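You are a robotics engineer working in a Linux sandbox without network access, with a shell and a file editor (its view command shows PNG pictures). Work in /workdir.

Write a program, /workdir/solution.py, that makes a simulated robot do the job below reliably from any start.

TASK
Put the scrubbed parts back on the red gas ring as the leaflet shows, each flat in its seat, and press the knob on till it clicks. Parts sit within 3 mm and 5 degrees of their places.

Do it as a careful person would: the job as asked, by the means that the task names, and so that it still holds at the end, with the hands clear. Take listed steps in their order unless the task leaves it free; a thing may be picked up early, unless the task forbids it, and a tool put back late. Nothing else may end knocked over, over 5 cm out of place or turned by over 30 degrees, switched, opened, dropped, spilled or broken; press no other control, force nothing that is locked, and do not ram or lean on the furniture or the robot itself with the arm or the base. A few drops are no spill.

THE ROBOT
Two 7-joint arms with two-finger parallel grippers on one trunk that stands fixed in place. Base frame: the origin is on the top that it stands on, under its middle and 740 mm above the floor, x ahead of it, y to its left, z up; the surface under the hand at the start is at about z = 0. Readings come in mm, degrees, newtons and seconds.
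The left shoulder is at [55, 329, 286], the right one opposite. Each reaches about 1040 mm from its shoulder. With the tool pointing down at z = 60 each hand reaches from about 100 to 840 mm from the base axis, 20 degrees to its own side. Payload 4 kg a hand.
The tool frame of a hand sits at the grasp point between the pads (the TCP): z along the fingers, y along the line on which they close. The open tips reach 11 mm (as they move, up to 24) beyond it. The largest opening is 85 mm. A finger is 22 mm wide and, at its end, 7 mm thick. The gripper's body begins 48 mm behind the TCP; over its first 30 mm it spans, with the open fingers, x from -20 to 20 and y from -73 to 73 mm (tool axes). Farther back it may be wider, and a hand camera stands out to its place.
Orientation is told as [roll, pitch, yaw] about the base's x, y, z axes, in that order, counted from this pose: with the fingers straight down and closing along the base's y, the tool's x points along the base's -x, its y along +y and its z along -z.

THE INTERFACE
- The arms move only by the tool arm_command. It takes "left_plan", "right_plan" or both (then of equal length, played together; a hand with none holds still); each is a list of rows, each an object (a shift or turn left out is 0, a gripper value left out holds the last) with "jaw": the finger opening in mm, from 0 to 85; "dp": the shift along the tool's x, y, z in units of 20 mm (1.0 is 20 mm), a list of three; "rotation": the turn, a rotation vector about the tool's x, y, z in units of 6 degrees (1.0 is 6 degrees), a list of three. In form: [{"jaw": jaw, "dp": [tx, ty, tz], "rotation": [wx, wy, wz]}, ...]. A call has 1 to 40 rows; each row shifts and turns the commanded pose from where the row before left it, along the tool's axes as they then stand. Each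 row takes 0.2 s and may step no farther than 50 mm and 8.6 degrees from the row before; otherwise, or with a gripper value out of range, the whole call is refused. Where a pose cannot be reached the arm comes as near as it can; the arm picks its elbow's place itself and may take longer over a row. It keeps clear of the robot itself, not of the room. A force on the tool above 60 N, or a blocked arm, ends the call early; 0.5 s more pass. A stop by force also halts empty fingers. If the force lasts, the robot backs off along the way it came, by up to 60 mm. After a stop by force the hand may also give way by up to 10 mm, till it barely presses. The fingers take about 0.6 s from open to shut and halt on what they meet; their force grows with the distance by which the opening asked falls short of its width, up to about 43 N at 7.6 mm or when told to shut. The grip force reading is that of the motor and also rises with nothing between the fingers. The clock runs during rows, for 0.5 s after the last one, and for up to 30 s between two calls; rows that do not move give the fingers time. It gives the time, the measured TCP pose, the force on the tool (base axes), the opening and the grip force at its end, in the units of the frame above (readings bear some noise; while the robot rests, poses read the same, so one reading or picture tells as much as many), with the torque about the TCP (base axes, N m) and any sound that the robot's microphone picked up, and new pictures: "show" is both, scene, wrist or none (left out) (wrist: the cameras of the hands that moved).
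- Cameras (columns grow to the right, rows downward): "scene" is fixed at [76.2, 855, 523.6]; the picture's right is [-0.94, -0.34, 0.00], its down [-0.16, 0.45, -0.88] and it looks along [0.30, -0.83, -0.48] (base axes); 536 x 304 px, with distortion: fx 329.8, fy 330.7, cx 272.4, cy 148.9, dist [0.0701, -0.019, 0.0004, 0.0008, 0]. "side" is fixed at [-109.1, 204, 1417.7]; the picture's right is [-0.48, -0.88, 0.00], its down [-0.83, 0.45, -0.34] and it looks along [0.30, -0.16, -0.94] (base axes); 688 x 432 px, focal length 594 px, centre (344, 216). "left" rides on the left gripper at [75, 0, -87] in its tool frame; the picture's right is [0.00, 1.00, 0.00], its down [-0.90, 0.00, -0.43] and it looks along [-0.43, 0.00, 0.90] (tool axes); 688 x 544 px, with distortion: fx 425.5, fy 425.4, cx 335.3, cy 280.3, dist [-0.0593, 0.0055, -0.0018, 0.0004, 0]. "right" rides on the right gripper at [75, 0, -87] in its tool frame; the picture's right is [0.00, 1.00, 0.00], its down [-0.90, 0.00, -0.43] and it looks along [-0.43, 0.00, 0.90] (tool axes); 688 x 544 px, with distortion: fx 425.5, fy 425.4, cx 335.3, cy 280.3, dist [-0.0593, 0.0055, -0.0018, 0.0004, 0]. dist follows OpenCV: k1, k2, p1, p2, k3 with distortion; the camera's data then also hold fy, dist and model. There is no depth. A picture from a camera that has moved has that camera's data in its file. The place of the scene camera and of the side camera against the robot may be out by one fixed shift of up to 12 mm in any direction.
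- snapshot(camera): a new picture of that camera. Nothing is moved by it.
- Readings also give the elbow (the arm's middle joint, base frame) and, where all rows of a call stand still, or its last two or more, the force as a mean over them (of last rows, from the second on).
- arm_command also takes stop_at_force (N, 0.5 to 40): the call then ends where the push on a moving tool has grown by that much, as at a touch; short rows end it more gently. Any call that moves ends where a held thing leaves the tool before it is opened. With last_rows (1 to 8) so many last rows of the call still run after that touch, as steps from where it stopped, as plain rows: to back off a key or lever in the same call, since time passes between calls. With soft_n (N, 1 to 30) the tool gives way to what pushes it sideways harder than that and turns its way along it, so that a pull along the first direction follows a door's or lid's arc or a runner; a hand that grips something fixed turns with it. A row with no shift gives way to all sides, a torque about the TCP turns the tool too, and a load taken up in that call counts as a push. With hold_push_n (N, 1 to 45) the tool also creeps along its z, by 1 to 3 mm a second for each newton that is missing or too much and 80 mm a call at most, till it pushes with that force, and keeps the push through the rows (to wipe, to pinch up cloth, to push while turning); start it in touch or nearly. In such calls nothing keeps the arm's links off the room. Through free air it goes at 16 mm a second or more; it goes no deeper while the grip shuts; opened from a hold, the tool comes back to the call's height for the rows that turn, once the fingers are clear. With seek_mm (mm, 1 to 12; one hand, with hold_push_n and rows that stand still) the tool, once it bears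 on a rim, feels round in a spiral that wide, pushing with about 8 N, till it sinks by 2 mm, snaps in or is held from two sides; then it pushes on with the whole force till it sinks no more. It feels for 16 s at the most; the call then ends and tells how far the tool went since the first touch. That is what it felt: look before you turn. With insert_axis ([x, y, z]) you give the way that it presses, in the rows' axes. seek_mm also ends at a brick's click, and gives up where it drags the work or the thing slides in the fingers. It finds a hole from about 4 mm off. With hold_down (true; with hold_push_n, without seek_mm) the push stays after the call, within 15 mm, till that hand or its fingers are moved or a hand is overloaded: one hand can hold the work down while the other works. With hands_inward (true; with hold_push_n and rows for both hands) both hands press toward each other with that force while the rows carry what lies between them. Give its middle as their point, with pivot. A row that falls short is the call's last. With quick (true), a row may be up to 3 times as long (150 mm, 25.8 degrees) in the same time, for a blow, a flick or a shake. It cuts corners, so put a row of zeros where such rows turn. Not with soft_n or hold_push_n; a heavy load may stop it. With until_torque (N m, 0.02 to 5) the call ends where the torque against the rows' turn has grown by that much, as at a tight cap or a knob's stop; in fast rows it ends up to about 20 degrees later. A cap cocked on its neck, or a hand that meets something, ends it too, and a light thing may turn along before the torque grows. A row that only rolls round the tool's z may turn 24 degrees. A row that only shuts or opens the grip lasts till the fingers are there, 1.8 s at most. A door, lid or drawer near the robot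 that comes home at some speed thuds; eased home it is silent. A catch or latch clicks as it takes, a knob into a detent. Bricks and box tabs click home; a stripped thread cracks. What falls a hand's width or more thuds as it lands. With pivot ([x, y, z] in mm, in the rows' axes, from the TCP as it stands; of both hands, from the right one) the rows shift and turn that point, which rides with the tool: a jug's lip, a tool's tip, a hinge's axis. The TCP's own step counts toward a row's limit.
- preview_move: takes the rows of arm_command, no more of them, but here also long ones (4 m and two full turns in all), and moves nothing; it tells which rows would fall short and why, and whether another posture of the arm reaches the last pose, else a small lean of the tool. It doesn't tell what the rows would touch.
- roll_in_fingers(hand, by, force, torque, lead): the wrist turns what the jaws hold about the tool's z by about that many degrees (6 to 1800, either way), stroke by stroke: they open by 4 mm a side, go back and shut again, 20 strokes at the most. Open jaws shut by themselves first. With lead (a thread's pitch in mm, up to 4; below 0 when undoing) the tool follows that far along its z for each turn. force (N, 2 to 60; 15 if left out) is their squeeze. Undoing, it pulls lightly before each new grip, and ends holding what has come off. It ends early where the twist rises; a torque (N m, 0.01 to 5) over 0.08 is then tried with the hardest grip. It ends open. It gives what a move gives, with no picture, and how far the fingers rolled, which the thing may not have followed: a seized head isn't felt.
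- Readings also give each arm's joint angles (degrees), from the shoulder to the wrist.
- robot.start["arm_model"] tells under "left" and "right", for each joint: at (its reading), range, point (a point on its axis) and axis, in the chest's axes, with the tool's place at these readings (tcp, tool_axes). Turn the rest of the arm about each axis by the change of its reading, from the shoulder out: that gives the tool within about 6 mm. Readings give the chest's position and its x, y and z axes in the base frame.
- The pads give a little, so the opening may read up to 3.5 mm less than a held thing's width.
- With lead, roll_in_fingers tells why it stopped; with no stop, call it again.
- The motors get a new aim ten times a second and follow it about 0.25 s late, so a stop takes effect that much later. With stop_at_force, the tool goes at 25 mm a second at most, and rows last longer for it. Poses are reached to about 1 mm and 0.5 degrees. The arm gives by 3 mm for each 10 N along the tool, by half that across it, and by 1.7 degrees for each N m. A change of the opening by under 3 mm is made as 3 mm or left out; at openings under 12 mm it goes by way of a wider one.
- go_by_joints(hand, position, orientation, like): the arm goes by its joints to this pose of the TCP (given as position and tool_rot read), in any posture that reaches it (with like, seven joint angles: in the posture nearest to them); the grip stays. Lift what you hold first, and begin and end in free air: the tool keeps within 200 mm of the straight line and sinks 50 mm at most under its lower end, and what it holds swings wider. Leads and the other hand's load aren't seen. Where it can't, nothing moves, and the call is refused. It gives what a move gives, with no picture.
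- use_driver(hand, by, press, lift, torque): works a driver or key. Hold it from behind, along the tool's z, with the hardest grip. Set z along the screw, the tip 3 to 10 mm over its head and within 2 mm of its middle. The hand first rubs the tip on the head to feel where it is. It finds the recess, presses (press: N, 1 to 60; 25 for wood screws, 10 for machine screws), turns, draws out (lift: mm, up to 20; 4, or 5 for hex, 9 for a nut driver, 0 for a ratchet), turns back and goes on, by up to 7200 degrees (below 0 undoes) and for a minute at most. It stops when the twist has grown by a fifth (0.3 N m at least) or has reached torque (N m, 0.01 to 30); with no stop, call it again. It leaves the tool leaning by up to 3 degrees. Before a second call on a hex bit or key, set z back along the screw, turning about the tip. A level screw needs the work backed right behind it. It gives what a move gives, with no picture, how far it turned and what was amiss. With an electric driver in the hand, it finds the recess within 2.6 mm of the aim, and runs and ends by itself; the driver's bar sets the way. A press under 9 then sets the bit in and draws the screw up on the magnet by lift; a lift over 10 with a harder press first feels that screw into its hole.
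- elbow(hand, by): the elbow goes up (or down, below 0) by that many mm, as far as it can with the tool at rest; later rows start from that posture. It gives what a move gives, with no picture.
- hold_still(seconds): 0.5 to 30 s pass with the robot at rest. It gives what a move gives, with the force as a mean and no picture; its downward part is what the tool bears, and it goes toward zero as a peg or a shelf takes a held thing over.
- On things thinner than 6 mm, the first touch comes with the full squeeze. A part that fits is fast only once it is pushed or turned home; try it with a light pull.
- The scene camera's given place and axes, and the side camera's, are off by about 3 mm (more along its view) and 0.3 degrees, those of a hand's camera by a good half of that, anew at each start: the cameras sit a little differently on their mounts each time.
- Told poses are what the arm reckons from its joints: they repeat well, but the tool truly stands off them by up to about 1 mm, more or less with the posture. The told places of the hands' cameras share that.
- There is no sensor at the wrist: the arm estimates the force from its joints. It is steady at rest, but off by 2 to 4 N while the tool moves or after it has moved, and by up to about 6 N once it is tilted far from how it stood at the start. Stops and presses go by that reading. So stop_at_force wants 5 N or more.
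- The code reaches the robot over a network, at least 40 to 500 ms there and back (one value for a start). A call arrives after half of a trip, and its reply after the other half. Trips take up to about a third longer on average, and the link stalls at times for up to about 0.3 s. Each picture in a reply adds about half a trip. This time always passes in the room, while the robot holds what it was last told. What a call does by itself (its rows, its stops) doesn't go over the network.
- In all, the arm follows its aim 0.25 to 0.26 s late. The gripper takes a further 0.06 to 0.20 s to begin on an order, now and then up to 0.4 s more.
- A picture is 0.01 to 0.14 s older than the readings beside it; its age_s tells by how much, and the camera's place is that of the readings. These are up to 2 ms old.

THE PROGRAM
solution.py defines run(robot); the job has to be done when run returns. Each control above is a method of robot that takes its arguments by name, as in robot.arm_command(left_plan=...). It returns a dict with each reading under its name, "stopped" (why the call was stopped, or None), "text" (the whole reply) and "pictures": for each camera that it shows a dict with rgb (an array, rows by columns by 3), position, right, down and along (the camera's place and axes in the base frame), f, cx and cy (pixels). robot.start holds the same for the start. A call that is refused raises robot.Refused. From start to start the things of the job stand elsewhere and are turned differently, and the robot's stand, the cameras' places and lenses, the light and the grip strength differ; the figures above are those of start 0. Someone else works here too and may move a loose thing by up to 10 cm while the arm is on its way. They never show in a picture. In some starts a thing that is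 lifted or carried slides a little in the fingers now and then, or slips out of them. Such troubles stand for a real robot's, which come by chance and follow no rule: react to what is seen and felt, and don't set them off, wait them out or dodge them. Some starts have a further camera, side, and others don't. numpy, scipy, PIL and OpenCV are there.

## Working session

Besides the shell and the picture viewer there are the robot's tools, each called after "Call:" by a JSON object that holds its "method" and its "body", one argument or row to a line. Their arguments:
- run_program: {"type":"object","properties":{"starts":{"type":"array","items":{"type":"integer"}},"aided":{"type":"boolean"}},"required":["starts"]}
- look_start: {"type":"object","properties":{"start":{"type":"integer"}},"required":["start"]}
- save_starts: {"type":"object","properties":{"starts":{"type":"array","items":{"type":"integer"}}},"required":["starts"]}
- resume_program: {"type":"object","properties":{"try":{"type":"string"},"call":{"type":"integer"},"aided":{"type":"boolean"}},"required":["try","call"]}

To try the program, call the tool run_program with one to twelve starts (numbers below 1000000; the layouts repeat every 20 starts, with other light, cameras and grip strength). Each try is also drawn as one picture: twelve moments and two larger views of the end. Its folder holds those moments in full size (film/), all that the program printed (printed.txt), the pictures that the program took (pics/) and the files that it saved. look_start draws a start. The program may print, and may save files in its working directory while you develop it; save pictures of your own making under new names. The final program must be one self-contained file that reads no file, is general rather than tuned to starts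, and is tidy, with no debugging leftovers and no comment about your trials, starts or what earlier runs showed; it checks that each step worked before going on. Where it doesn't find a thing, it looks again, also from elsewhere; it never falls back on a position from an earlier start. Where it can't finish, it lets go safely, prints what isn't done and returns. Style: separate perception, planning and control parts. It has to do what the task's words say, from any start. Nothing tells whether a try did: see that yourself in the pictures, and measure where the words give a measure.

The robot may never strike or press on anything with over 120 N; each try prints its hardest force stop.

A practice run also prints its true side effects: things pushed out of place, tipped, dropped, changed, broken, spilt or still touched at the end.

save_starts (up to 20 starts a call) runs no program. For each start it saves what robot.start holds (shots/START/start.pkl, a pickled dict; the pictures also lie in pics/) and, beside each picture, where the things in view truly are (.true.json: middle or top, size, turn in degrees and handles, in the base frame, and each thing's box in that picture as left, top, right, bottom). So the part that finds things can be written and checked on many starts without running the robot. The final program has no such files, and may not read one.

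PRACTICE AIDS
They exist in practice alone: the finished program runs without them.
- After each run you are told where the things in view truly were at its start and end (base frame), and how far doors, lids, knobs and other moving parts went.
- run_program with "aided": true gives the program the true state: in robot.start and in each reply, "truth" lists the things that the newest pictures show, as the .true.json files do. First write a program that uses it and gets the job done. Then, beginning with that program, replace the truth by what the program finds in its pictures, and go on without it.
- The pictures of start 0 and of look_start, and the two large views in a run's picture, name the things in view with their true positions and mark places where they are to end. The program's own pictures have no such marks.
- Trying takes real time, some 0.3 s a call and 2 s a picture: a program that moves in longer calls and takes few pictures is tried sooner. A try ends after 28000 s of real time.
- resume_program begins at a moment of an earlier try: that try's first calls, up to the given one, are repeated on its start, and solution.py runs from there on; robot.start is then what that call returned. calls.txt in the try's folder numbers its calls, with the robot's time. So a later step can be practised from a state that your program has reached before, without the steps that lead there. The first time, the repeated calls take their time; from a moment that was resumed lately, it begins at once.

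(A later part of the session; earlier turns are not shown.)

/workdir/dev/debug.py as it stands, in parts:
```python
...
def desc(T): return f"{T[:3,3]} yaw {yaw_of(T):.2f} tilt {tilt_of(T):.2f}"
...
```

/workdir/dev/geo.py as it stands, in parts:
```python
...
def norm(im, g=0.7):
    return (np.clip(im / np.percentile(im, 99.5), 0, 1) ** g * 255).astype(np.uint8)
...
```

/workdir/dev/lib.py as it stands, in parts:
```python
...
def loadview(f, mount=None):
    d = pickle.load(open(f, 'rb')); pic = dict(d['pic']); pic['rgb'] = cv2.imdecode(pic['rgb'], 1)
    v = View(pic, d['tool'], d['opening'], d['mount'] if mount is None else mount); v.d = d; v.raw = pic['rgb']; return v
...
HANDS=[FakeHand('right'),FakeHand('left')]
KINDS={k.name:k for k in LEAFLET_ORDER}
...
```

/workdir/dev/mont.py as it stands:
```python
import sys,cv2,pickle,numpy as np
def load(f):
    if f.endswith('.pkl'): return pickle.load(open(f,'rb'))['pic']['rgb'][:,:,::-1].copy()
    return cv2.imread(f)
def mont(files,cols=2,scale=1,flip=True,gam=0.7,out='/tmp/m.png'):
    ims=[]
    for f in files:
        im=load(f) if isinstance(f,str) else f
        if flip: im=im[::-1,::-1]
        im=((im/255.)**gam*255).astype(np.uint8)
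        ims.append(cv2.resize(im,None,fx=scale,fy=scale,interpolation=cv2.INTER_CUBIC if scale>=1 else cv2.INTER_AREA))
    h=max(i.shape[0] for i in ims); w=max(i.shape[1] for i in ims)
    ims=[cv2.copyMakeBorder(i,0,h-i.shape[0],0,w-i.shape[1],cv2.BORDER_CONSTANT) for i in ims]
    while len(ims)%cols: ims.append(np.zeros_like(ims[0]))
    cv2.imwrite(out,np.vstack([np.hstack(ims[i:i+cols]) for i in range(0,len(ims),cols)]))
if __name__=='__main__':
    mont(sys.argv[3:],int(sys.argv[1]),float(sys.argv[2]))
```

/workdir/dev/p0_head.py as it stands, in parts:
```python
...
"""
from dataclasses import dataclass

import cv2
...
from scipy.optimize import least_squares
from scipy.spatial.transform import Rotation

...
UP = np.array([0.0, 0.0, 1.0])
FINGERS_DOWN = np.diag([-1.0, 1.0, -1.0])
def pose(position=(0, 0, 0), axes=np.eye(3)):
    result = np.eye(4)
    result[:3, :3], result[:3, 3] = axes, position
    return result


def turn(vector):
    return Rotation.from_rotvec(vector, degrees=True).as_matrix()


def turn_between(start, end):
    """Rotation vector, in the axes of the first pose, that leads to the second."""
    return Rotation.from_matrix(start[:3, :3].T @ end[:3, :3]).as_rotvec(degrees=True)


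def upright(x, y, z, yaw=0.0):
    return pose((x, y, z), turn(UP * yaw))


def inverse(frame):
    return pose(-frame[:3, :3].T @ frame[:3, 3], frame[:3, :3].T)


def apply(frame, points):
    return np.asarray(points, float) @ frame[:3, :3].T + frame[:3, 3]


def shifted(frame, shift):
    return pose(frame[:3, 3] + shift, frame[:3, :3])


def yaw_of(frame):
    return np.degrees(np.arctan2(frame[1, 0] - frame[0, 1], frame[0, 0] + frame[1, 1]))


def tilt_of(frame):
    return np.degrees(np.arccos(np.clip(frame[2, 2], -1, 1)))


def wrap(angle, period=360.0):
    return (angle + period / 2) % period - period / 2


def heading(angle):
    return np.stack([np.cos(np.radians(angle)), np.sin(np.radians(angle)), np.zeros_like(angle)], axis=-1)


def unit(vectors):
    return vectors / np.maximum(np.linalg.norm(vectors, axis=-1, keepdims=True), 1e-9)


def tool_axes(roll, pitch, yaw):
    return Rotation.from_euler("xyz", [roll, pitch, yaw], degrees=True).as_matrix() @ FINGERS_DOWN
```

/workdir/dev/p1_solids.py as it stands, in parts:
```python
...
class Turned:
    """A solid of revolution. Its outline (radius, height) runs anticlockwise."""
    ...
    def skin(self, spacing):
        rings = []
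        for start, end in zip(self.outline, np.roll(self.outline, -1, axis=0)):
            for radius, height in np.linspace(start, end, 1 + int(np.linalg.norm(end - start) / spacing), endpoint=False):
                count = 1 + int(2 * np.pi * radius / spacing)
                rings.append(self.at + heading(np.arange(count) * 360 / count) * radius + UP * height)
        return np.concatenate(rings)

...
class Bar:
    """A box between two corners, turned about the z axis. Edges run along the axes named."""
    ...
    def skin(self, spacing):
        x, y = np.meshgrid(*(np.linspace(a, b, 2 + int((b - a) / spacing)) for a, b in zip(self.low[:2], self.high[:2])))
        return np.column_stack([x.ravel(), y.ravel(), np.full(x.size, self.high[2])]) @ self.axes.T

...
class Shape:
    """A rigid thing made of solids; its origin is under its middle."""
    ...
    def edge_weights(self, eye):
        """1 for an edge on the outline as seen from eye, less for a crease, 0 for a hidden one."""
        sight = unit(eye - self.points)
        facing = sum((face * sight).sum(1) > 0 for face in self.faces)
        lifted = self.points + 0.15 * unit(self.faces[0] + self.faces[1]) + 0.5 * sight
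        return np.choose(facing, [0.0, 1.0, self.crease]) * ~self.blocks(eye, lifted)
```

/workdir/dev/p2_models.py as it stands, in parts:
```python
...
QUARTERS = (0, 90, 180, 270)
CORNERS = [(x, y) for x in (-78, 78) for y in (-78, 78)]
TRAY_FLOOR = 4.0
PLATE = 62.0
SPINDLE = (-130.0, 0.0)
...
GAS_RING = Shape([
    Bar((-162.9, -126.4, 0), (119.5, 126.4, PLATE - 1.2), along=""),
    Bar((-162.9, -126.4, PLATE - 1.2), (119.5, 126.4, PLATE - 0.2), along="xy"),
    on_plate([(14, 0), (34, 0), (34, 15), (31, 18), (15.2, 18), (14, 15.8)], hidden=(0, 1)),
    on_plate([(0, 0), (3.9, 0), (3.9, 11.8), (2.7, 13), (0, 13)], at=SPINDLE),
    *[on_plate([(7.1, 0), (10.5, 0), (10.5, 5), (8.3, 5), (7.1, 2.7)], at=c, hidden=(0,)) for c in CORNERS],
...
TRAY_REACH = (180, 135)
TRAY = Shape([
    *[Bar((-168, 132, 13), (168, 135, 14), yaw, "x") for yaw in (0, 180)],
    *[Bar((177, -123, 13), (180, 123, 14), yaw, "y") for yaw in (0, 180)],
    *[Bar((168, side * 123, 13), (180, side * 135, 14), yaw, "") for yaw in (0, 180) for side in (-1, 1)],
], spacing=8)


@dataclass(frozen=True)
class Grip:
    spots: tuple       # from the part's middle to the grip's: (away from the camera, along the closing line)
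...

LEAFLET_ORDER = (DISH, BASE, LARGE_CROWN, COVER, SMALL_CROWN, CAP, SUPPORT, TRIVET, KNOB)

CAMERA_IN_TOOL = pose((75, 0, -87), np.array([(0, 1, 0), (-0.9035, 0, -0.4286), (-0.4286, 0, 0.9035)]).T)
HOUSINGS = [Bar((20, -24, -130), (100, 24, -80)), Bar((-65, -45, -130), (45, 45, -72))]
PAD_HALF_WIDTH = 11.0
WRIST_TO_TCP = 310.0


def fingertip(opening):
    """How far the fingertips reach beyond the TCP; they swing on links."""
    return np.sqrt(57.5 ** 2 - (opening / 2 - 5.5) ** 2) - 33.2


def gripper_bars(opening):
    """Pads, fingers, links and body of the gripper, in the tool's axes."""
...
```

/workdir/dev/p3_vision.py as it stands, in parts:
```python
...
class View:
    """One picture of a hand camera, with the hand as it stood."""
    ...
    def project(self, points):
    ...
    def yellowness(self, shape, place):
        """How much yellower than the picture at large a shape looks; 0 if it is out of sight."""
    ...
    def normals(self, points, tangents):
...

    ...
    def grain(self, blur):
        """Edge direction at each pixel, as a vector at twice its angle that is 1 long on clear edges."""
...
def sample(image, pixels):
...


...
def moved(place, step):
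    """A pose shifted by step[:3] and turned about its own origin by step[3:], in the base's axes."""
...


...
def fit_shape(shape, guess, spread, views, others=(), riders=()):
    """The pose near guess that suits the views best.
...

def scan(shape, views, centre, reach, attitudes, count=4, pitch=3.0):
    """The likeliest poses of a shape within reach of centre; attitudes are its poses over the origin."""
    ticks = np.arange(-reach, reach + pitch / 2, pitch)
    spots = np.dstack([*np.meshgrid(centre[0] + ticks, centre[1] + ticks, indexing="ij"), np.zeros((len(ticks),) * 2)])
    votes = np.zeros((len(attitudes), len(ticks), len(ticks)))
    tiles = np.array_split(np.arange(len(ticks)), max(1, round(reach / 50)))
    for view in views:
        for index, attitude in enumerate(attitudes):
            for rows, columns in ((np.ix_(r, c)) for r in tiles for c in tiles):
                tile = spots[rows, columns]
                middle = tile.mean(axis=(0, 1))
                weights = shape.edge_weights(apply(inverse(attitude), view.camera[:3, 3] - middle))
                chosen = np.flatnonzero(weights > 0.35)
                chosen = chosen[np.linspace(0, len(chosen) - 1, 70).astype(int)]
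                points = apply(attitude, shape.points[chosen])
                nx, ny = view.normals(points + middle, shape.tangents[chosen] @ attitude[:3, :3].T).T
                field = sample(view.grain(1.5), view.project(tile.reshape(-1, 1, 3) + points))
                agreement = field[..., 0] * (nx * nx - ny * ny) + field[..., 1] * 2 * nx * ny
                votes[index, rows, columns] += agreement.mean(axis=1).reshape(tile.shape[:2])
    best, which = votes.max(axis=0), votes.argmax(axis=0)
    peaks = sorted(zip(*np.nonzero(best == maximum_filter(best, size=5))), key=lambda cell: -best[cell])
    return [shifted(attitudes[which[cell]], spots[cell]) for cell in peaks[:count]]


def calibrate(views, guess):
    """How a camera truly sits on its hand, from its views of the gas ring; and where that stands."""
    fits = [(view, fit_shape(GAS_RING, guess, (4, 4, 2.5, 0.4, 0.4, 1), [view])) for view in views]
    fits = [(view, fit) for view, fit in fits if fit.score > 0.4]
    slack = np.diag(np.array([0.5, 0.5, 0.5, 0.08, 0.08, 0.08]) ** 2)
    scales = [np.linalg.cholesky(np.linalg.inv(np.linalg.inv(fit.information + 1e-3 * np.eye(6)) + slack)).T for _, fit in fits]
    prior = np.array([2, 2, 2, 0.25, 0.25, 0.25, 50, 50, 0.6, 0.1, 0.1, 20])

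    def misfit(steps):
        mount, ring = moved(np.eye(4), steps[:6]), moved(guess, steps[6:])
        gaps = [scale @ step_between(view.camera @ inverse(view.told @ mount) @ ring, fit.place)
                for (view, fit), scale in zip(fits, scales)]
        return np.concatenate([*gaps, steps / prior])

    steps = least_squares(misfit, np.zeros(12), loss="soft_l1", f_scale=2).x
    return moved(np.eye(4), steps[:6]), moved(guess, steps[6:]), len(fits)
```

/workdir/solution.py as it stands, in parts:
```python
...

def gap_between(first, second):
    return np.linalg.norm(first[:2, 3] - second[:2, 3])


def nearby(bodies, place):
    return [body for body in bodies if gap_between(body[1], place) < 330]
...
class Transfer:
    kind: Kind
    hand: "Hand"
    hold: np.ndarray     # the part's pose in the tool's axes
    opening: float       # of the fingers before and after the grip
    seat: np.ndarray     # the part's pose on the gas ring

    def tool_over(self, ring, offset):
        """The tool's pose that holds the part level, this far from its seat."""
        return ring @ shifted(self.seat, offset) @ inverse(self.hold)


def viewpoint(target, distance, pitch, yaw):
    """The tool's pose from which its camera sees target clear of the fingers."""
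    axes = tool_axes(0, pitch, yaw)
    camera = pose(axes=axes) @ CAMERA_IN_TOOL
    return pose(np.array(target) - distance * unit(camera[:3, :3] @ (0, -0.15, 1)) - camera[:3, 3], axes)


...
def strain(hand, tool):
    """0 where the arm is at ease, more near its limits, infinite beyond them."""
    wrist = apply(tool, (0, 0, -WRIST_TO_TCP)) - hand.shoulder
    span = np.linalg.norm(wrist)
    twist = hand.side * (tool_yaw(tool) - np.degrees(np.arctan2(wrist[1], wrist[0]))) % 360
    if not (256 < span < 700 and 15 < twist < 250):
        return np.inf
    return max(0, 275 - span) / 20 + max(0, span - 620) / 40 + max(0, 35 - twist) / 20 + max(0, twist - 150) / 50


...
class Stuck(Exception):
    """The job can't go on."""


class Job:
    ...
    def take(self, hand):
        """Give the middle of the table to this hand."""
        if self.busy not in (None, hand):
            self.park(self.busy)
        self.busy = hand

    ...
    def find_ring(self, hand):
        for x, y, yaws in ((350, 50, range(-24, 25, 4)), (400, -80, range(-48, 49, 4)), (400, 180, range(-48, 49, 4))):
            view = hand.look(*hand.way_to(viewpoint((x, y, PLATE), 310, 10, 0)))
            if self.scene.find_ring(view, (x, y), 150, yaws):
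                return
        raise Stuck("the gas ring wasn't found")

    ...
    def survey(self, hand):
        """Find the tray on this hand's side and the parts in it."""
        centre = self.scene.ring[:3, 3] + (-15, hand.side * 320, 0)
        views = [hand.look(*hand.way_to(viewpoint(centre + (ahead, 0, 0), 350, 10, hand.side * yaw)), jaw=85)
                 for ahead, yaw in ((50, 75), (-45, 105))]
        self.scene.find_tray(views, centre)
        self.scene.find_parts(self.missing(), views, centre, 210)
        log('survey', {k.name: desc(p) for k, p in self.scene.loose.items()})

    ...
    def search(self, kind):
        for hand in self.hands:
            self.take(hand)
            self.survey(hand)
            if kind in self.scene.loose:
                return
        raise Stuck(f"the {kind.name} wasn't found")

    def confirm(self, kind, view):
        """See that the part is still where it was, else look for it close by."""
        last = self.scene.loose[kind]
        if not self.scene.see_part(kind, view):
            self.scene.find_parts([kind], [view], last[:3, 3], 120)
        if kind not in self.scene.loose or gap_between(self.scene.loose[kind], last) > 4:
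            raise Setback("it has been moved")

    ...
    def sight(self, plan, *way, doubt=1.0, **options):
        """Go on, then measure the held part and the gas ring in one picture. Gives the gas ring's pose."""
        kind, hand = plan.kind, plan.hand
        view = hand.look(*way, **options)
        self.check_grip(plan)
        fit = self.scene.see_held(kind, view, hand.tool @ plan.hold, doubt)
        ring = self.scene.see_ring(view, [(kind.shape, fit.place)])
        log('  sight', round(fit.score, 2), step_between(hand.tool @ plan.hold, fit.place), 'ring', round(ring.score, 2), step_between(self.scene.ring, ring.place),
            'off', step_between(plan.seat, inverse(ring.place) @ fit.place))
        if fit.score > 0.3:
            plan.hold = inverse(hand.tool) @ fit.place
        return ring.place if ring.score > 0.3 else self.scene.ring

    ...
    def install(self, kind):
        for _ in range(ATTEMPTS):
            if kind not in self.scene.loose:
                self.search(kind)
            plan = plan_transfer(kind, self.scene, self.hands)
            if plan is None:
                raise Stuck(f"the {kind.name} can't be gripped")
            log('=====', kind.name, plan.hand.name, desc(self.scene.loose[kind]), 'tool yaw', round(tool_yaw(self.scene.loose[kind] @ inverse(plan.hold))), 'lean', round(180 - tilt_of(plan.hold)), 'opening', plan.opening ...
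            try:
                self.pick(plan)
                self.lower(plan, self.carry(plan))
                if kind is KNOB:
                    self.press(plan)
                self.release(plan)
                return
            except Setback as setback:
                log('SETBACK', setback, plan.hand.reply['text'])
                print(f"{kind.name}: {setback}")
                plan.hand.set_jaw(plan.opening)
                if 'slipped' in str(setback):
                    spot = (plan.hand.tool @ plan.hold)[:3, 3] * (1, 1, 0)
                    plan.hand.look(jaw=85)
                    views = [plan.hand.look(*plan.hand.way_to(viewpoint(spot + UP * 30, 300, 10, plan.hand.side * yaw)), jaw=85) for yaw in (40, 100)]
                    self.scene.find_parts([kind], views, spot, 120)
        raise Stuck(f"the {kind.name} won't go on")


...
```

View /tmp/m.png

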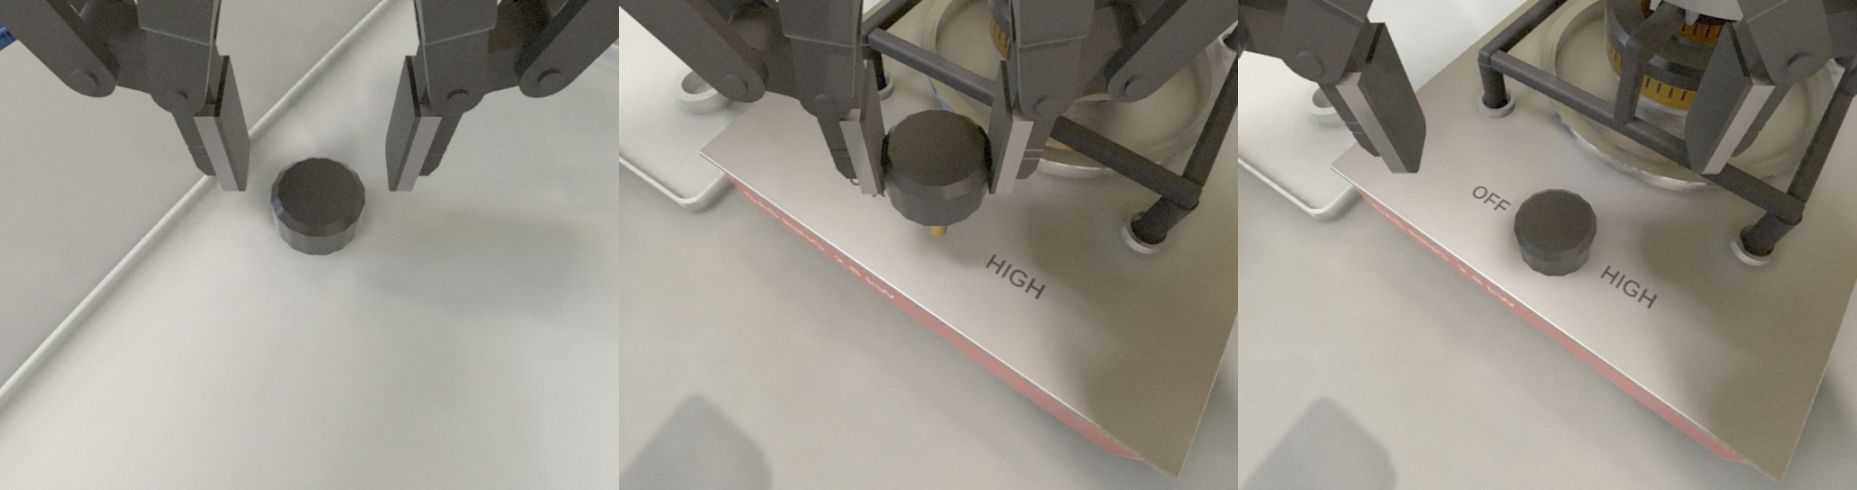

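```bash
cd /workdir/dev; mkdir -p old8; cp p[0-9]_*.py debug.py old8/
python3 - <<'E'
import re
def sub(f,a,b):
    s=open(f).read(); assert s.count(a)==1,(f,a,s.count(a)); open(f,'w').write(s.replace(a,b))
sub('p0_head.py','from dataclasses import dataclass\n','from dataclasses import dataclass, replace\nfrom itertools import product\n')
sub('p0_head.py','from scipy.spatial.transform','from scipy.spatial import cKDTree\nfrom scipy.spatial.transform')
sub('p0_head.py','''def yaw_of(frame):''','''def gap_between(first, second):
    return np.linalg.norm(first[:2, 3] - second[:2, 3])


def yaw_of(frame):''')
sub('p0_head.py','''def heading(angle):''','''def sine(angle):
    return np.sin(np.radians(angle))


def heading(angle):''')
sub('p0_head.py','np.stack([np.cos(np.radians(angle)), np.sin(np.radians(angle)), np.zeros_like(angle)], axis=-1)','np.stack([sine(90 - angle), sine(angle), np.zeros_like(angle)], axis=-1)')

s=open('p2_models.py').read()
a=s.index('@dataclass(frozen=True)\nclass Grip'); b=s.index('LEAFLET_ORDER =')
s=s[:a]+'''BASE_STAND = Shape([Turned([(15, 0), (20, 0), (20, 14), (15, 14)])])


@dataclass(frozen=True)
class Grip:
    spots: tuple     # from the part's middle to the grip's: (away from the camera, along the closing line)
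    width: float
    floor: float     # the fingertips stay above this height on the part
    lean: int        # the most that the tool may be pitched in a sound grip
    step: float = 5  # the tool may be turned on the part in steps of this many degrees


def by_wall(radius, width, floor, lean):
    return Grip(((0, -radius), (0, radius)), width, floor, lean)


def by_middle(width, floor, lean):
    return Grip(((0, 0),), width, floor, lean)


@dataclass(frozen=True, eq=False)
class Kind:
    name: str
    shape: Shape
    seat: tuple           # where its origin belongs on the gas ring
    entry: float          # how far above its seat it first meets what guides it
    grip: Grip
    under: Grip = None    # its grip when it lies upside down, if that is another one
    host: "Kind" = None   # the part that it sits on, if not the gas ring itself
    square: bool = False  # it fits four ways round, not any way
    brass: bool = False

    @property
    def radius(self):
        return np.linalg.norm(self.shape.skin[:, :2], axis=1).max()

    @property
    def height(self):
        return self.shape.skin[:, 2].max()


DISH = Kind("drip dish", Shape([
    Turned([(34.9, 0), (80, 0), (80, 12), (84, 12), (84, 14), (76, 14), (76, 1.6), (34.9, 1.6)], hidden=(1, 2, 6))], spacing=4),
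    (0, 0, PLATE), 18, by_wall(79.6, 8.5, 4.0, 25), under=by_wall(56.5, 47, 4.0, 15))
BASE = Kind("burner base", Shape([
    Turned([(0, 0), (13, 0), (13, 14), (46, 14), (46, 19), (32, 19), (32, 21.7), (30.7, 23), (29, 23), (29, 19),
            (15, 19), (15, 36), (10, 36), (8.9, 34.5), (8.9, 22), (0, 22)], hidden=(2, 5, 14))]),
    (0, 0, PLATE + 4), 14, by_middle(30, 24.5, 30), under=by_middle(26, 24.0, 30))
LARGE_CROWN = Kind("large crown", Shape([
    Turned([(33, 0), (47, 0), (47, 14), (36, 14), (36, 16.8), (34.8, 18), (33, 18)], hidden=(3,))]),
    (0, 0, PLATE + 23), 4, by_wall(39, 16, 4.0, 20), host=BASE, brass=True)
COVER = Kind("cover ring", Shape([
    Turned([(37, 0), (49, 0), (49, 7), (46, 10), (32, 10), (32, 4.5), (37, 4.5)], hidden=(6,))], crease=0.3),
    (0, 0, PLATE + 37), 4, by_wall(39.5, 18.5, 0.7, 0), host=LARGE_CROWN)
SMALL_CROWN = Kind("small crown", Shape([
    Turned([(0, 0), (8, 0), (8, 10), (17, 10), (17, 21), (11, 21), (11, 23.7), (9.7, 25), (0, 25)], hidden=(2,))], spacing=2),
    (0, 0, PLATE + 30), 10, by_middle(34, 14.5, 15), host=BASE, brass=True)
CAP = Kind("burner cap", Shape([
    Turned([(12, 0), (19.5, 0), (19.5, 8), (17.5, 10), (0, 10), (0, 4.5), (12, 4.5)], hidden=(6,))], spacing=2, crease=0.3),
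    (0, 0, PLATE + 51), 4, by_middle(39, 1.0, 15), host=SMALL_CROWN)
SUPPORT = Kind("pan support", Shape([
    *[Bar((74.3, -75, 31.2), (81.7, 75, 37), yaw, "y") for yaw in QUARTERS],
    *[Bar((36.3, -3.7, 65.3), (81.3, 3.7, 75.7), yaw, "xy") for yaw in QUARTERS],
    *[Bar((74.3, -3.7, 37), (81.3, 3.7, 66), yaw, "z") for yaw in QUARTERS],
    *[Turned([(0, 1.3), (5.9, 1.3), (5.9, 34), (0, 34)], at=c, hidden=(2,)) for c in CORNERS]], spacing=4, crease=0.1),
    (0, 0, PLATE), 5, Grip(((47, 0),), 7.5, 56.0, 20, step=90), square=True)
TRIVET = Kind("pot trivet", Shape([
    Turned([(44.9, 6), (53, 6), (53, 16), (44.9, 16)]),
    *[Bar((20, -1.5, 7.7), (45, 1.5, 16), yaw + 45, "x") for yaw in QUARTERS]], spacing=2.5),
    (0, 0, PLATE + 70), 6, by_wall(48.3, 9, 7.0, 15), host=SUPPORT, square=True)
KNOB = Kind("control knob", Shape([
    Turned([(0, 0), (17.9, 0), (17.9, 17), (15, 20), (0, 20)])], spacing=2, crease=0.3),
    (*SPINDLE, PLATE), 13, by_middle(36, 6.0, 20))

'''+s[b:]
s=s.replace('], spacing=8)\n\n\nBASE_STAND','], spacing=8)\nBASE_STAND')
s=s.replace('WRIST_TO_TCP = 310.0\n','UPPER_ARM, FOREARM, WRIST_TO_TCP = 421.0, 314.0, 310.0\n')
open('p2_models.py','w').write(s)

s=open('p3_vision.py').read()
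a=s.index('def scan('); b=s.index('def calibrate(')
s=s[:a]+'''def votes_for(shape, view, attitude, spots, blur):
    """How well the picture's edges suit a posed shape when it is shifted to each of some close spots."""
    middle = spots.mean(axis=0)
    chosen = np.flatnonzero(shape.edge_weights(apply(inverse(attitude), view.camera[:3, 3] - middle)) > 0.35)
    chosen = chosen[np.linspace(0, len(chosen) - 1, 70).astype(int)]
    points = apply(attitude, shape.points[chosen])
    nx, ny = view.normals(points + middle, shape.tangents[chosen] @ attitude[:3, :3].T).T
    field = sample(view.grain(blur), view.project(spots[:, None] + points))
    return (field[..., 0] * (nx * nx - ny * ny) + field[..., 1] * 2 * nx * ny).mean(axis=1)


def scan(shape, views, centre, reach, attitudes, count=4, pitch=4.0, blur=1.5):
    """The likeliest poses of a shape within reach of centre; attitudes are its poses over the origin."""
    ticks = np.arange(-reach, reach + pitch / 2, pitch)
    spots = np.dstack([*np.meshgrid(centre[0] + ticks, centre[1] + ticks, indexing="ij"), np.zeros((len(ticks),) * 2)])
    votes = np.zeros((len(attitudes), len(ticks), len(ticks)))
    strips = np.array_split(np.arange(len(ticks)), max(1, round(reach / 50)))
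    for view, (index, attitude), rows, columns in product(views, enumerate(attitudes), strips, strips):
        tile = np.ix_(rows, columns)
        votes[index][tile] += votes_for(shape, view, attitude, spots[tile].reshape(-1, 3), blur).reshape(len(rows), -1)
    best, which = votes.max(axis=0), votes.argmax(axis=0)
    peaks = sorted(zip(*np.nonzero(best == maximum_filter(best, size=5))), key=lambda cell: -best[cell])
    return [shifted(attitudes[which[cell]], spots[cell]) for cell in peaks[:count]]


def along_sight(shape, guess, view, views):
    """A guess made from one view, moved along that line of sight to where all the views agree best."""
    sight = unit(guess[:3, 3] - view.camera[:3, 3])
    shifts = np.array([sight * depth + (x, y, 0) for depth in range(-30, 31, 3) for x in (-2, 0, 2) for y in (-2, 0, 2)])
    return shifted(guess, shifts[sum(votes_for(shape, other, guess, shifts, 2.5) for other in views).argmax()])


'''+s[b:]
open('p3_vision.py','w').write(s)
E
cat > p4_scene.py <<'E'

# ----------------------------------------------------------------------------------------------
# Perception: where everything is
# ----------------------------------------------------------------------------------------------

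CLEAR, SURE, LIKELY = 0.65, 0.45, 0.3  # scores of fits
FLAT = ((0, 1), (180, 1))              # tilts of a part, each with the number of directions to try
ASKEW = ((12, 6), (25, 10), (38, 12), (52, 12), (70, 12), (90, 12), (155, 8), (168, 6))


def nearby(bodies, place):
    return [body for body in bodies if gap_between(body[1], place) < 330]


def ways_to_lie(kind, tilts):
    """Poses of a part over the origin, with its lowest point at height 0."""
    spins = range(0, 90, 6 if kind is SUPPORT else 30) if kind.square else [0]
    for tilt, count in tilts:
        for direction, spin in product(np.arange(count) * 360 / count, spins):
            axes = turn(heading(direction) * tilt) @ turn(UP * spin)
            yield pose(-UP * (kind.shape.skin @ axes[2]).min(), axes)


def misfit(kind, on_ring):
    """How far a part is off its seat: sideways, in height anywhere on it, and in its turn."""
    rise = apply(on_ring, kind.shape.skin)[:, 2] - kind.shape.skin[:, 2] - kind.seat[2]
    return np.array([np.linalg.norm(on_ring[:2, 3] - kind.seat[:2]), np.abs(rise).max(),
                     abs(wrap(yaw_of(on_ring), 90)) * kind.square])


class Scene:
    def __init__(self):
        self.ring = None
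        self.trays = []
        self.stands = []
        self.loose = {}       # kind: pose in the base's axes
        self.seated = {}      # kind: pose in the gas ring's axes
        self.last_seen = {}   # kind: position, of parts that are neither
        self.clicked = False  # the knob has

    def missing(self):
        return [kind for kind in LEAFLET_ORDER if kind not in self.loose and kind not in self.seated]

    def place_of(self, kind):
        return self.ring @ self.seated[kind] if kind in self.seated else self.loose.get(kind)

    def is_on_ring(self, kind):
        place = self.place_of(kind)
        return place is not None and gap_between(place, self.ring) < 70 + kind.radius and place[2, 3] > PLATE - 20

    def forget(self, kind, place):
        self.loose.pop(kind, None)
        self.seated.pop(kind, None)
        self.last_seen[kind] = place[:3, 3]

    def play_of(self, kind):
        """How far a seated part sits off its exact place."""
        return self.seated[kind][:3, 3] - kind.seat if kind else np.zeros(3)

    def bodies(self, without=None):
        return [(GAS_RING, self.ring), *((TRAY, tray) for tray in self.trays), *((BASE_STAND, stand) for stand in self.stands),
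                *((kind.shape, self.place_of(kind)) for kind in (*self.seated, *self.loose) if kind is not without)]

    def obstacles(self, without, position, reach):
        points = np.concatenate([apply(place, shape.skin) for shape, place in self.bodies(without)])
        return points[np.linalg.norm(points[:, :2] - position[:2], axis=1) < reach]

    def floor_at(self, position):
        """The height of the gas ring's plate, a tray's floor or the table there."""
        x, y, _ = apply(inverse(self.ring), position)
        if -163 < x < 120 and abs(y) < 127:
            return PLATE
        in_tray = any((np.abs(apply(inverse(tray), position)[:2]) < TRAY_REACH).all() for tray in self.trays)
        return TRAY_FLOOR if in_tray else 0.0

    def find_ring(self, view, centre, yaws):
        guesses = scan(GAS_RING, [view], centre, 150, [upright(0, 0, 0, yaw) for yaw in yaws])
        riders = [(kind.shape, on_ring) for kind, on_ring in self.seated.items()]
        hiding = [(kind.shape, place) for kind, place in self.loose.items()]
        fits = [fit_shape(GAS_RING, guess, (4, 4, 1.5, 0.2, 0.2, 3), [view], hiding, riders) for guess in guesses]
        best = max(fits, key=lambda fit: fit.score)
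        if best.score > SURE:
            self.ring = upright(*best.place[:2, 3], 0, yaw_of(best.place))
        return best.score > SURE

    def see_ring(self, views, held=()):
        """The gas ring as these pictures have it."""
        return fit_shape(GAS_RING, self.ring, (1.5, 1.5, 0.8, 0.15, 0.15, 0.4), views, nearby([*held, *self.bodies()[1:]], self.ring))

    def find_tray(self, views, centre):
        attitudes = [upright(0, 0, 0, yaw_of(self.ring) + yaw) for yaw in range(-30, 31, 3)]
        fits = [fit_shape(TRAY, guess, (3, 3, 1, 0, 0, 2), views) for guess in scan(TRAY, views, centre, 100, attitudes)]
        best = max(fits, key=lambda fit: fit.score)
        if best.score > 0.35:
            self.trays = [tray for tray in self.trays if gap_between(tray, best.place) > 200] + [best.place]

    def fit_part(self, kind, guess, spread, views):
        """spread: how far off the guess may be sideways, in height, in tilt and, if that shows, in its turn."""
        sideways, height, tilt, spin = spread
        spin = spin if kind.square else tilt * sine(tilt_of(guess))
        return fit_shape(kind.shape, guess, (sideways, sideways, height, tilt, tilt, spin), views,
                         nearby(self.bodies(without=kind), guess))

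    def is_believable(self, kind, fit, views):
        """A fit shows this kind if it has its colour and isn't a known part taken for it."""
        brass = max(view.yellowness(kind.shape, fit.place) for view in views) > 0.3
        top = apply(fit.place, UP * kind.height)
        for other in (*self.seated, *self.loose):
            place = self.place_of(other)
            alike = other.brass == kind.brass and 0.7 < other.radius / kind.radius < 1.4
            if other is not kind and alike and np.linalg.norm(apply(place, UP * other.height) - top) < 14:
                if self.fit_part(other, place, (1, 0.5, 0.5, 1), views).score > fit.score:
                    return False
        return fit.score > SURE and brass == kind.brass

    def book(self, kind, place):
        """Note where a loose part is. A round one is taken to be turned as its tray is."""
        tray = min(self.trays, key=lambda tray: gap_between(tray, place), default=self.ring)
        self.loose[kind] = place if kind.square else place @ upright(0, 0, 0, yaw_of(tray) - yaw_of(place))
        if kind is BASE and not self.stands:
            self.stands.append(place)

    def find_upright(self, kinds, views, centre, reach):
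        """Look for parts that stand upright near centre; the best fits have the first claim."""
        found = []
        for kind in kinds:
            yaws = range(-45, 45, 5 if kind is SUPPORT else 15) if kind.square else [0]
            attitudes = [upright(0, 0, self.floor_at(centre), yaw_of(self.ring) + yaw) for yaw in yaws]
            for guess in scan(kind.shape, views, centre, reach, attitudes, pitch=3.0 if kind.radius < 30 else 4.0):
                guess[2, 3] = self.floor_at(guess[:3, 3])
                found.append((kind, self.fit_part(kind, guess, (3, 0.7, 0.3, 3 if kind is SUPPORT else 8), views)))
        booked = set()
        for kind, fit in sorted(found, key=lambda pair: -pair[1].score):
            if fit.score > SURE and kind not in booked and self.is_believable(kind, fit, views):
                self.book(kind, fit.place)
                booked.add(kind)

    def find_fallen(self, kind, views, centre, reach):
        """Look for a part that may lie any way, and on other things."""
        tops = self.obstacles(kind, centre, 1.3 * reach)[:, 2]
        levels = np.arange(3, tops.max(initial=20), 20)
        fits = []
        for tilts in (FLAT, ASKEW):
            attitudes = [shifted(lying, UP * level) for lying in ways_to_lie(kind, tilts) for level in levels]
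            for view in views:
                for guess in scan(kind.shape, [view], centre, reach, attitudes, count=5, blur=2.5):
                    fit = self.fit_part(kind, along_sight(kind.shape, guess, view, views), (3, 3, 6, 10), views)
                    if fit.score > LIKELY:
                        fit = self.fit_part(kind, fit.place, (1.5, 1.5, 4, 4), views)
                    if fit.score > SURE and self.is_believable(kind, fit, views):
                        fits.append(fit)
            best = max(fits, key=lambda fit: fit.score, default=None)
            if best and best.score > CLEAR:
                break
        if best:
            self.book(kind, best.place)

    def see_part(self, kind, views):
        """Bring a loose part's pose up to date; False if it isn't there any more."""
        place = self.loose[kind]
        fit = self.fit_part(kind, place, (2.5, 0.7, 0.5, 1.5) if tilt_of(place) < 2 else (2.5, 1.2, 1.5, 1.5), views)
        if fit.score > SURE:
            self.loose[kind] = fit.place
        return fit.score > SURE

    def see_held(self, kind, view, guess, doubt):
        spread = np.array([2, 2, 1, 2, 2, 1.5 if kind.square else 0]) * doubt
        return fit_shape(kind.shape, guess, spread, [view])

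    def check_seat(self, kind, guess, views):
        """Measure a part against the gas ring, and book it as seated, loose or missing."""
        self.forget(kind, guess)
        fit = self.fit_part(kind, guess, (2, 1.5, 2, 2), views)
        if fit.score < LIKELY:
            return
        self.loose[kind] = fit.place
        ring = self.see_ring(views)
        on_ring = inverse(ring.place) @ fit.place
        if ring.score > LIKELY and (misfit(kind, on_ring) < (2.5, 2.5, 3.5)).all() and (self.clicked or kind is not KNOB):
            del self.loose[kind]
            self.seated[kind] = upright(*on_ring[:2, 3], kind.seat[2], yaw_of(on_ring))

    def check_seats(self, views):
        """Measure the parts that are at their seats, unless a seated part lies on them and vouches for them."""
        for kind in LEAFLET_ORDER[::-1]:
            place = self.place_of(kind)
            at_seat = place is not None and (misfit(kind, inverse(self.ring) @ place) < 5).all()
            if at_seat and not (kind in self.seated and any(other.host is kind for other in self.seated)):
                self.check_seat(kind, place, views)

E
cat > p5_plan.py <<'E'

# ----------------------------------------------------------------------------------------------
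# Planning: how to hold a part so that the hand fits in at both ends of its way
# ----------------------------------------------------------------------------------------------

ROOM = 5.0        # the clearance that the hand should keep
OVERTURNED = 115  # a part that is tilted farther is taken from its underside


@dataclass
class Transfer:
    kind: Kind
    hand: "Hand"
    grip: Grip
    take: np.ndarray         # the tool's pose on the part as the fingers shut
    hold: np.ndarray         # the part's pose in the tool's axes once they have squared it up
    opening: float           # of the fingers before they shut
    goal: np.ndarray = None  # where the part is to go, in the gas ring's axes

    @property
    def part(self):
        return self.hand.tool @ self.hold

    @property
    def depth(self):
        """How far the fingers reach down the part."""
        return self.kind.height - self.grip.floor

    def tool_over(self, ring, offset):
        """The tool's pose that holds the part level, this far from its goal."""
        return ring @ shifted(self.goal, offset) @ inverse(self.hold)


def viewpoint(target, distance, pitch, yaw):
    """The tool's pose from which its camera sees target clear of the fingers."""
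    axes = tool_axes(0, pitch, yaw)
    camera = pose(axes=axes) @ CAMERA_IN_TOOL
    return pose(np.array(target) - distance * unit(camera[:3, :3] @ (0, -0.15, 1)) - camera[:3, 3], axes)


def tool_yaw(tool):
    return np.degrees(np.arctan2(-tool[0, 1], tool[1, 1]))


def strain(hand, tool):
    """0 where the arm is at ease, more near its limits, infinite beyond them."""
    wrist = tool[:3, 3] - WRIST_TO_TCP * tool[:3, 2] - hand.shoulder
    span, bearing = np.linalg.norm(wrist), np.degrees(np.arctan2(wrist[1], wrist[0]))
    twist = hand.side * (tool_yaw(tool) - bearing) % 360
    slant = 180 - tilt_of(tool)
    if not (256 < span < 700 and 15 < twist < 250 and slant < 55 and abs(bearing) < 100):
        return np.inf
    rise = np.degrees(np.arcsin(wrist[2] / span) - np.arccos((FOREARM ** 2 + span ** 2 - UPPER_ARM ** 2) / (2 * FOREARM * span)))
    if (heading(bearing) * sine(90 - rise) + UP * sine(rise)) @ tool[:3, 2] < -0.3:
        return np.inf
    return (max(0, 275 - span) / 20 + max(0, span - 620) / 40 + max(0, 35 - twist) / 20 + max(0, twist - 150) / 50
            + max(0, slant - 20) / 8)


def clearance(tool, opening, obstacles, floor):
    """The least gap between the hand and what stands beside it on its way in; above the fingers it needs more."""
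    bars = gripper_bars(opening) + HOUSINGS
    margins = [ROOM if bar.high[2] < 0 else 0 for bar in bars]
    lowest = min(apply(tool, list(product(*zip(bar.low, bar.high))))[:, 2].min() - margin for bar, margin in zip(bars, margins))
    if lowest < floor - 1:
        return -np.inf
    obstacles = obstacles[obstacles[:, 2] > lowest - 0.4]
    swept = np.concatenate([obstacles + way * step for way in (-UP, tool[:3, 2]) for step in (0, 15, 30, 50)])
    local = apply(inverse(tool), swept[swept[:, 2] > lowest - 15])
    return min(np.linalg.norm(np.maximum(np.maximum(bar.low - local, local - bar.high), 0), axis=1).min(initial=50.0) - margin
               for bar, margin in zip(bars, margins))


def tool_on(grip, spot, pitch, roll):
    """The tool's pose on a part. A steep grip by the middle is moved towards the pads' lower corners."""
    axes = tool_axes(roll, pitch, 0)
    slide = 0 if any(spot) else np.clip(abs(pitch) - 15, 0, 18) / 3
    rise = (PAD_HALF_WIDTH - slide) * sine(abs(pitch)) + (grip.width / 2 + ROOM + 7.5) * sine(abs(roll))
    tips = np.array([*spot, grip.floor + rise]) + axes[:, 0] * slide * np.sign(pitch)
    return pose(tips - axes[:, 2] * fingertip(grip.width), axes)


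def grips_on(grip, sound):
    """Ways to take a part: a cost, the tool's pose on it, and that pose once the fingers have squared it up.

    A sound grip serves to seat the part; the others only to stand it up.
    """
    pitches = range(-grip.lean, grip.lean + 1, 5) if sound else range(-45, 46, 15)
    spins = [upright(0, 0, 0, yaw) for yaw in np.arange(0, 360, grip.step if sound else max(grip.step, 15))]
    for pitch, spot in product(pitches, grip.spots):
        outward = -np.sign(spot[1])
        for roll in {0, 3 * outward, 6 * outward} if sound else range(-20, 21, 10):
            cost = abs(pitch) / (6 if pitch > 0 else 4) + max(0, abs(pitch) - grip.lean) / 3 + abs(roll) / 3
            take, squared = tool_on(grip, spot, pitch, roll), tool_on(grip, spot, pitch, 0)
            yield from ((cost, spin @ take, spin @ squared) for spin in spins)


def seats_for(kind, yaw):
    """The ways round that a part may sit, each with a cost for turning it out of line with the gas ring."""
    spins = QUARTERS if kind.square else range(0, 360, 30)
    return [(min(abs(wrap(spin)), 60) / 30, upright(*kind.seat, 90 * round(yaw / 90) + spin)) for spin in spins]


def free_places(kind, scene):
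    """Places in the trays where a part can be stood, each with a cost for want of room."""
    places = []
    for tray in scene.trays:
        spots = apply(tray, list(product(range(-140, 141, 10), range(-100, 101, 10), [TRAY_FLOOR])))
        room = cKDTree(scene.obstacles(kind, tray[:3, 3], 300)[:, :2]).query(spots[:, :2])[0] - kind.radius
        places += [(max(0, 20 - room[i]) / 2, inverse(scene.ring) @ upright(*spots[i], spin))
                   for i in np.argsort(-room)[:40:4] for spin in range(0, 360, 45)]
    return places


def best_goal(plan, scene, goals, limit=np.inf):
    """The cheapest of these goals for a part held as in the plan, and its cost; None if all cost more than limit."""
    options, best = [], None
    for cost, goal in goals:
        place = scene.ring @ goal
        tool = place @ inverse(plan.hold)
        options.append((cost + strain(plan.hand, tool) + max(0, tool[0, 3] - place[0, 3]) / 80, goal, tool))
    for cost, goal, tool in sorted(options, key=lambda option: option[0]):
        if cost >= limit:
            break
        gap = clearance(tool, plan.grip.width + 5, scene.obstacles(plan.kind, tool[:3, 3], 150), -np.inf)
        cost += 2 * max(0, 2.5 - gap)
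        if cost < limit:
            best, limit = goal, cost
    return best, limit


def plan_pick(kind, scene, hands, failures, to_seat):
    """The cheapest way to take a part, and if asked on to its seat; None if there is none.

    failures: (hand, tool pose) of grips that didn't work out.
    """
    place, grip, face = scene.place_of(kind), kind.grip, np.eye(4)
    if tilt_of(place) > OVERTURNED:
        grip, face = kind.under or replace(grip, floor=1.0), pose(UP * kind.height, FINGERS_DOWN)
    options = []
    for lean, take, squared in grips_on(grip, to_seat):
        tool = place @ face @ take
        for hand in hands:
            cost = lean + strain(hand, tool) + max(0, tool[0, 3] - 480) / 30 + 10 * (hand.side * (tool[1, 3] - scene.ring[1, 3]) < -140)
            if cost < np.inf:
                cost += sum(8 for other, failed in failures if other is hand and np.abs(failed - tool)[:3, :3].max() < 0.5
                            and gap_between(failed, tool) < 30)
                options.append((cost, hand, face @ take, face @ squared))
    own = kind.shape.skin[apply(face, kind.shape.skin)[:, 2] > grip.floor - 0.4]
    around = np.vstack([scene.obstacles(kind, place[:3, 3], kind.radius + 120), apply(place, own)])
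    seats = seats_for(kind, yaw_of(place) - yaw_of(scene.ring))
    best, least = None, 25.0 if to_seat else np.inf
    for base_cost, hand, take, squared in sorted(options, key=lambda option: option[0]):
        if base_cost >= least:
            break
        for margin in (ROOM + 0.5, 3.0):
            plan = Transfer(kind, hand, grip, take, inverse(squared), grip.width + 2 * margin)
            gap = clearance(place @ take, plan.opening, around, scene.floor_at((place @ take)[:3, 3]))
            cost = base_cost + 2 * max(0, ROOM - gap) if gap > 1.5 else np.inf
            if to_seat and cost < least:
                plan.goal, more = best_goal(plan, scene, seats, least - cost)
                cost = np.inf if plan.goal is None else cost + more
            if cost < least:
                best, least = plan, cost
    return best


def plan_handover(plan, taker):
    """For a part that is held by its underside: the tool poses of both hands, and the other hand's plan.

    The hands face each other over the gas ring, with their fingers crossed at right angles.
    """
    kind, side = plan.kind, plan.hand.side
    axis = np.array([0.0, -side, 0.0])
    giver_axes = np.column_stack([(-1, 0, 0), np.cross(axis, (-1, 0, 0)), axis]) @ plan.hold[:3, :3]
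    lean = np.cross(giver_axes[:, 2], axis)
    place = pose((400, 0, 260), turn(unit(lean) * np.degrees(np.arcsin(np.linalg.norm(lean)))) @ giver_axes)
    takes = [take for cost, take, _ in grips_on(kind.grip, True) if cost == 0]
    take = max(takes, key=lambda take: (place @ take)[2, 0] - (place @ take)[0, 3] / 1e4)
    return place @ inverse(plan.hold), place @ take, Transfer(kind, taker, kind.grip, take, inverse(take), kind.grip.width + 13)

E
cat > p6_hand.py <<'E'

# ----------------------------------------------------------------------------------------------
# Control: one arm with its gripper and camera
# ----------------------------------------------------------------------------------------------

TRAVEL_HEIGHT = 210.0
TOUCH = 7.0


class Setback(Exception):
    """A step didn't work out and needs another go."""


def rows_between(start, goal, stride, swing=8.0):
    spin, shift = turn_between(start, goal), goal[:3, 3] - start[:3, 3]
    count = max(1, int(np.ceil(max(np.linalg.norm(shift) / stride, np.linalg.norm(spin) / swing))))
    return [{"dp": (shift / count @ start[:3, :3] @ turn(spin * i / count) / 20).tolist(),
             "rotation": (spin / count / 6).tolist()} for i in range(count)]


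def at_height(tool, height):
    return shifted(tool, UP * (height - tool[2, 3]))


def backed(tool, distance):
    return shifted(tool, -distance * tool[:3, 2])


class Hand:
    def __init__(self, robot, name):
        self.robot, self.name = robot, name
        self.side = 1 if name == "left" else -1
        self.shoulder = np.array(robot.start["chest position"]) + robot.start["arm_model"][name]["point"][1]
        self.mount = np.eye(4)
        self.reply = robot.start
        self.heard = ""

    def reading(self, what):
        return self.reply[f"{self.name}_{what}"]

    @property
    def tool(self):
        return pose(self.reading("position"), tool_axes(*self.reading("tool_rot")))

    @property
    def opening(self):
        return self.reading("opening")

    def is_at(self, goal, slack):
        return np.linalg.norm(self.tool[:3, 3] - goal[:3, 3]) < slack and np.linalg.norm(turn_between(self.tool, goal)) < slack

    def move(self, *goals, stride=40.0, jaw=None, rest=0, **options):
        """Straight from goal to goal, at stride mm a row; False if it was stopped. The jaw is set after the first leg."""
        legs = [rows_between(start, goal, stride) for start, goal in zip((self.tool, *goals), goals)]
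        rows = [row for leg in legs for row in leg] + [{"dp": [0, 0, 0]} for _ in range(rest)]
        if jaw is not None:
            rows[len(legs[0]) if len(legs) > 1 else 0]["jaw"] = float(jaw)
        for first in range(0, len(rows), 40):
            self.reply = self.robot.arm_command(**{f"{self.name}_plan": rows[first:first + 40]}, **options)
            self.heard += str(self.reply.get("heard") or "")
            if self.reply["stopped"]:
                return False
        return True

    def go(self, *goals, **options):
        """A move that nothing should stop."""
        if not self.move(*goals, **options):
            raise Setback(self.reply["stopped"])

    def feel(self, *goals, stride=4.0):
        """A slow move that ends at a touch."""
        self.move(*goals, stride=stride, stop_at_force=TOUCH)

    def set_jaw(self, opening):
        self.move(rest=3, jaw=opening)

    def look(self, *goals, **options):
        """Move, come to rest and take a picture."""
        self.go(*goals, rest=1, show="wrist", **options)
        return View(self.reply["pictures"][self.name], self.tool, self.opening, self.mount)

    def way_to(self, goal, height=TRAVEL_HEIGHT):
        """Up, across and down; a wide turn goes round the way that the wrist allows."""
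        start = at_height(self.tool, max(height, self.tool[2, 3]))
        end = at_height(goal, max(height, goal[2, 3]))
        first, last = (wrap(self.side * tool_yaw(tool) - 90) + 90 for tool in (start, end))
        halfway = pose((start[:3, 3] + end[:3, 3]) / 2, tool_axes(0, 0, self.side * (first + last) / 2))
        return [start, *([halfway] if abs(last - first) > 150 else []), end, goal]

    def post(self, y, yaw=80):
        """A pose in free air on this hand's side."""
        return pose((350, self.side * y, 240), tool_axes(0, 0, self.side * yaw))

    def park(self):
        self.move(*self.way_to(self.post(500)))

    def unwind(self):
        """Take up the posture in which the wrist can turn through all the work."""
        position = self.post(380)[:3, 3]
        self.go(pose(position, self.tool[:3, :3]), jaw=85)
        self.reply = self.robot.go_by_joints(hand=self.name, position=position.tolist(), orientation=[0, 0, 70 * self.side],
                                             like=[-15, 12, -10, 115, 0, 55, 110])

E
cat > p7_job.py <<'E'

# ----------------------------------------------------------------------------------------------
# Control: the job
# ----------------------------------------------------------------------------------------------

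MOST_STEPS = 70
OVERHEAD = ((50, 350, 10, 75), (-45, 350, 10, 105))  # views: offset ahead, distance from the table, pitch, yaw
SLANTED = ((0, 320, -10, 45), (0, 320, -10, 130))
SITES = [(x, y) for x in (240, 450) for y in (-480, -240, 0, 240, 480)]


class Stuck(Exception):
    """The job can't go on."""


class Job:
    def __init__(self, robot):
        self.hands = [Hand(robot, "right"), Hand(robot, "left")]
        self.scene = Scene()
        self.busy = None      # the hand that has the middle of the table
        self.holding = None   # the plan of the part that is in a hand
        self.handled = None   # the part that was handled last
        self.failures = []    # grips that didn't work out
        self.prepared = False
        self.checked = True   # nothing has happened that calls for a look at the seats

    def do(self):
        for _ in range(MOST_STEPS):
            try:
                if not self.step():
                    return
            except Setback as setback:
                print(f"Setback: {setback}")
        raise Stuck("there were too many setbacks")

    def step(self):
        """Do what is needed next; False once all is done."""
        scene = self.scene
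        to_do = [kind for kind in LEAFLET_ORDER if kind not in scene.seated]
        in_the_way = [kind for kind in LEAFLET_ORDER[LEAFLET_ORDER.index(to_do[0]) + 1:]
                      if kind is not KNOB and scene.is_on_ring(kind)] if to_do else []
        if not self.prepared:
            self.prepare()
        elif self.holding:
            self.set_down()
        elif self.handled in scene.missing():
            self.search(self.handled)
        elif not self.checked:
            self.inspect()
        elif not to_do:
            return False
        elif in_the_way:
            self.put_aside(in_the_way[-1])
        elif to_do[0] in scene.missing():
            self.search(to_do[0])
        else:
            self.install(to_do[0])
        return True

    def finish(self):
        """Let go, clear the hands and tell what isn't done."""
        try:
            if self.holding:
                self.set_down()
        except Setback as setback:
            print(f"Setback: {setback}")
        self.call_on(None)
        undone = [kind.name for kind in LEAFLET_ORDER if kind not in self.scene.seated]
        print("Not done: " + ", ".join(undone) if undone else "All parts are seated and the knob has clicked on.")

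    def call_on(self, hand):
        """Give the middle of the table to this hand."""
        if self.busy not in (None, hand):
            self.busy.park()
        self.busy = hand

    # Looking

    def views_of(self, hand, centre, viewpoints):
        self.call_on(hand)
        return [hand.look(*hand.way_to(viewpoint(centre + (ahead, 0, 0), distance - centre[2], pitch, hand.side * yaw)), jaw=85)
                for ahead, distance, pitch, yaw in viewpoints]

    def prepare(self):
        for hand in self.hands[::-1]:
            hand.unwind()
        self.busy = None
        self.find_ring()
        for hand in self.hands:
            self.calibrate(hand)
            self.survey(hand)
        self.prepared = True

    def find_ring(self):
        for x, y, turned in ((350, 50, 24), (400, -80, 48), (400, 180, 48)):
            views = self.views_of(self.hands[0], np.array([x, y, PLATE]), [(0, 370, 10, 0)])
            if self.scene.find_ring(views[0], (x, y), range(-turned, turned + 1, 4)):
                return
        raise Stuck("the gas ring wasn't found")

    def calibrate(self, hand):
        views = self.views_of(hand, apply(self.scene.ring, (-14, 0, PLATE)),
                              ((0, 360, 10, 0), (0, 290, -10, -15), (0, 260, 15, 30), (0, 270, -10, 55), (0, 350, 10, 100)))
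        mount, ring, count = calibrate(views, self.scene.ring)
        if count < 3:
            hand.park()
            raise Setback("the gas ring isn't where it was")
        hand.mount, self.scene.ring = mount, upright(*ring[:2, 3], 0, yaw_of(ring))

    def survey(self, hand):
        """Find the tray on this hand's side and the parts in it."""
        centre = self.scene.ring[:3, 3] + (-15, hand.side * 320, 0)
        views = self.views_of(hand, centre, OVERHEAD)
        self.scene.find_tray(views, centre)
        self.scene.find_upright(self.scene.missing(), views, centre, 210)

    def search(self, kind):
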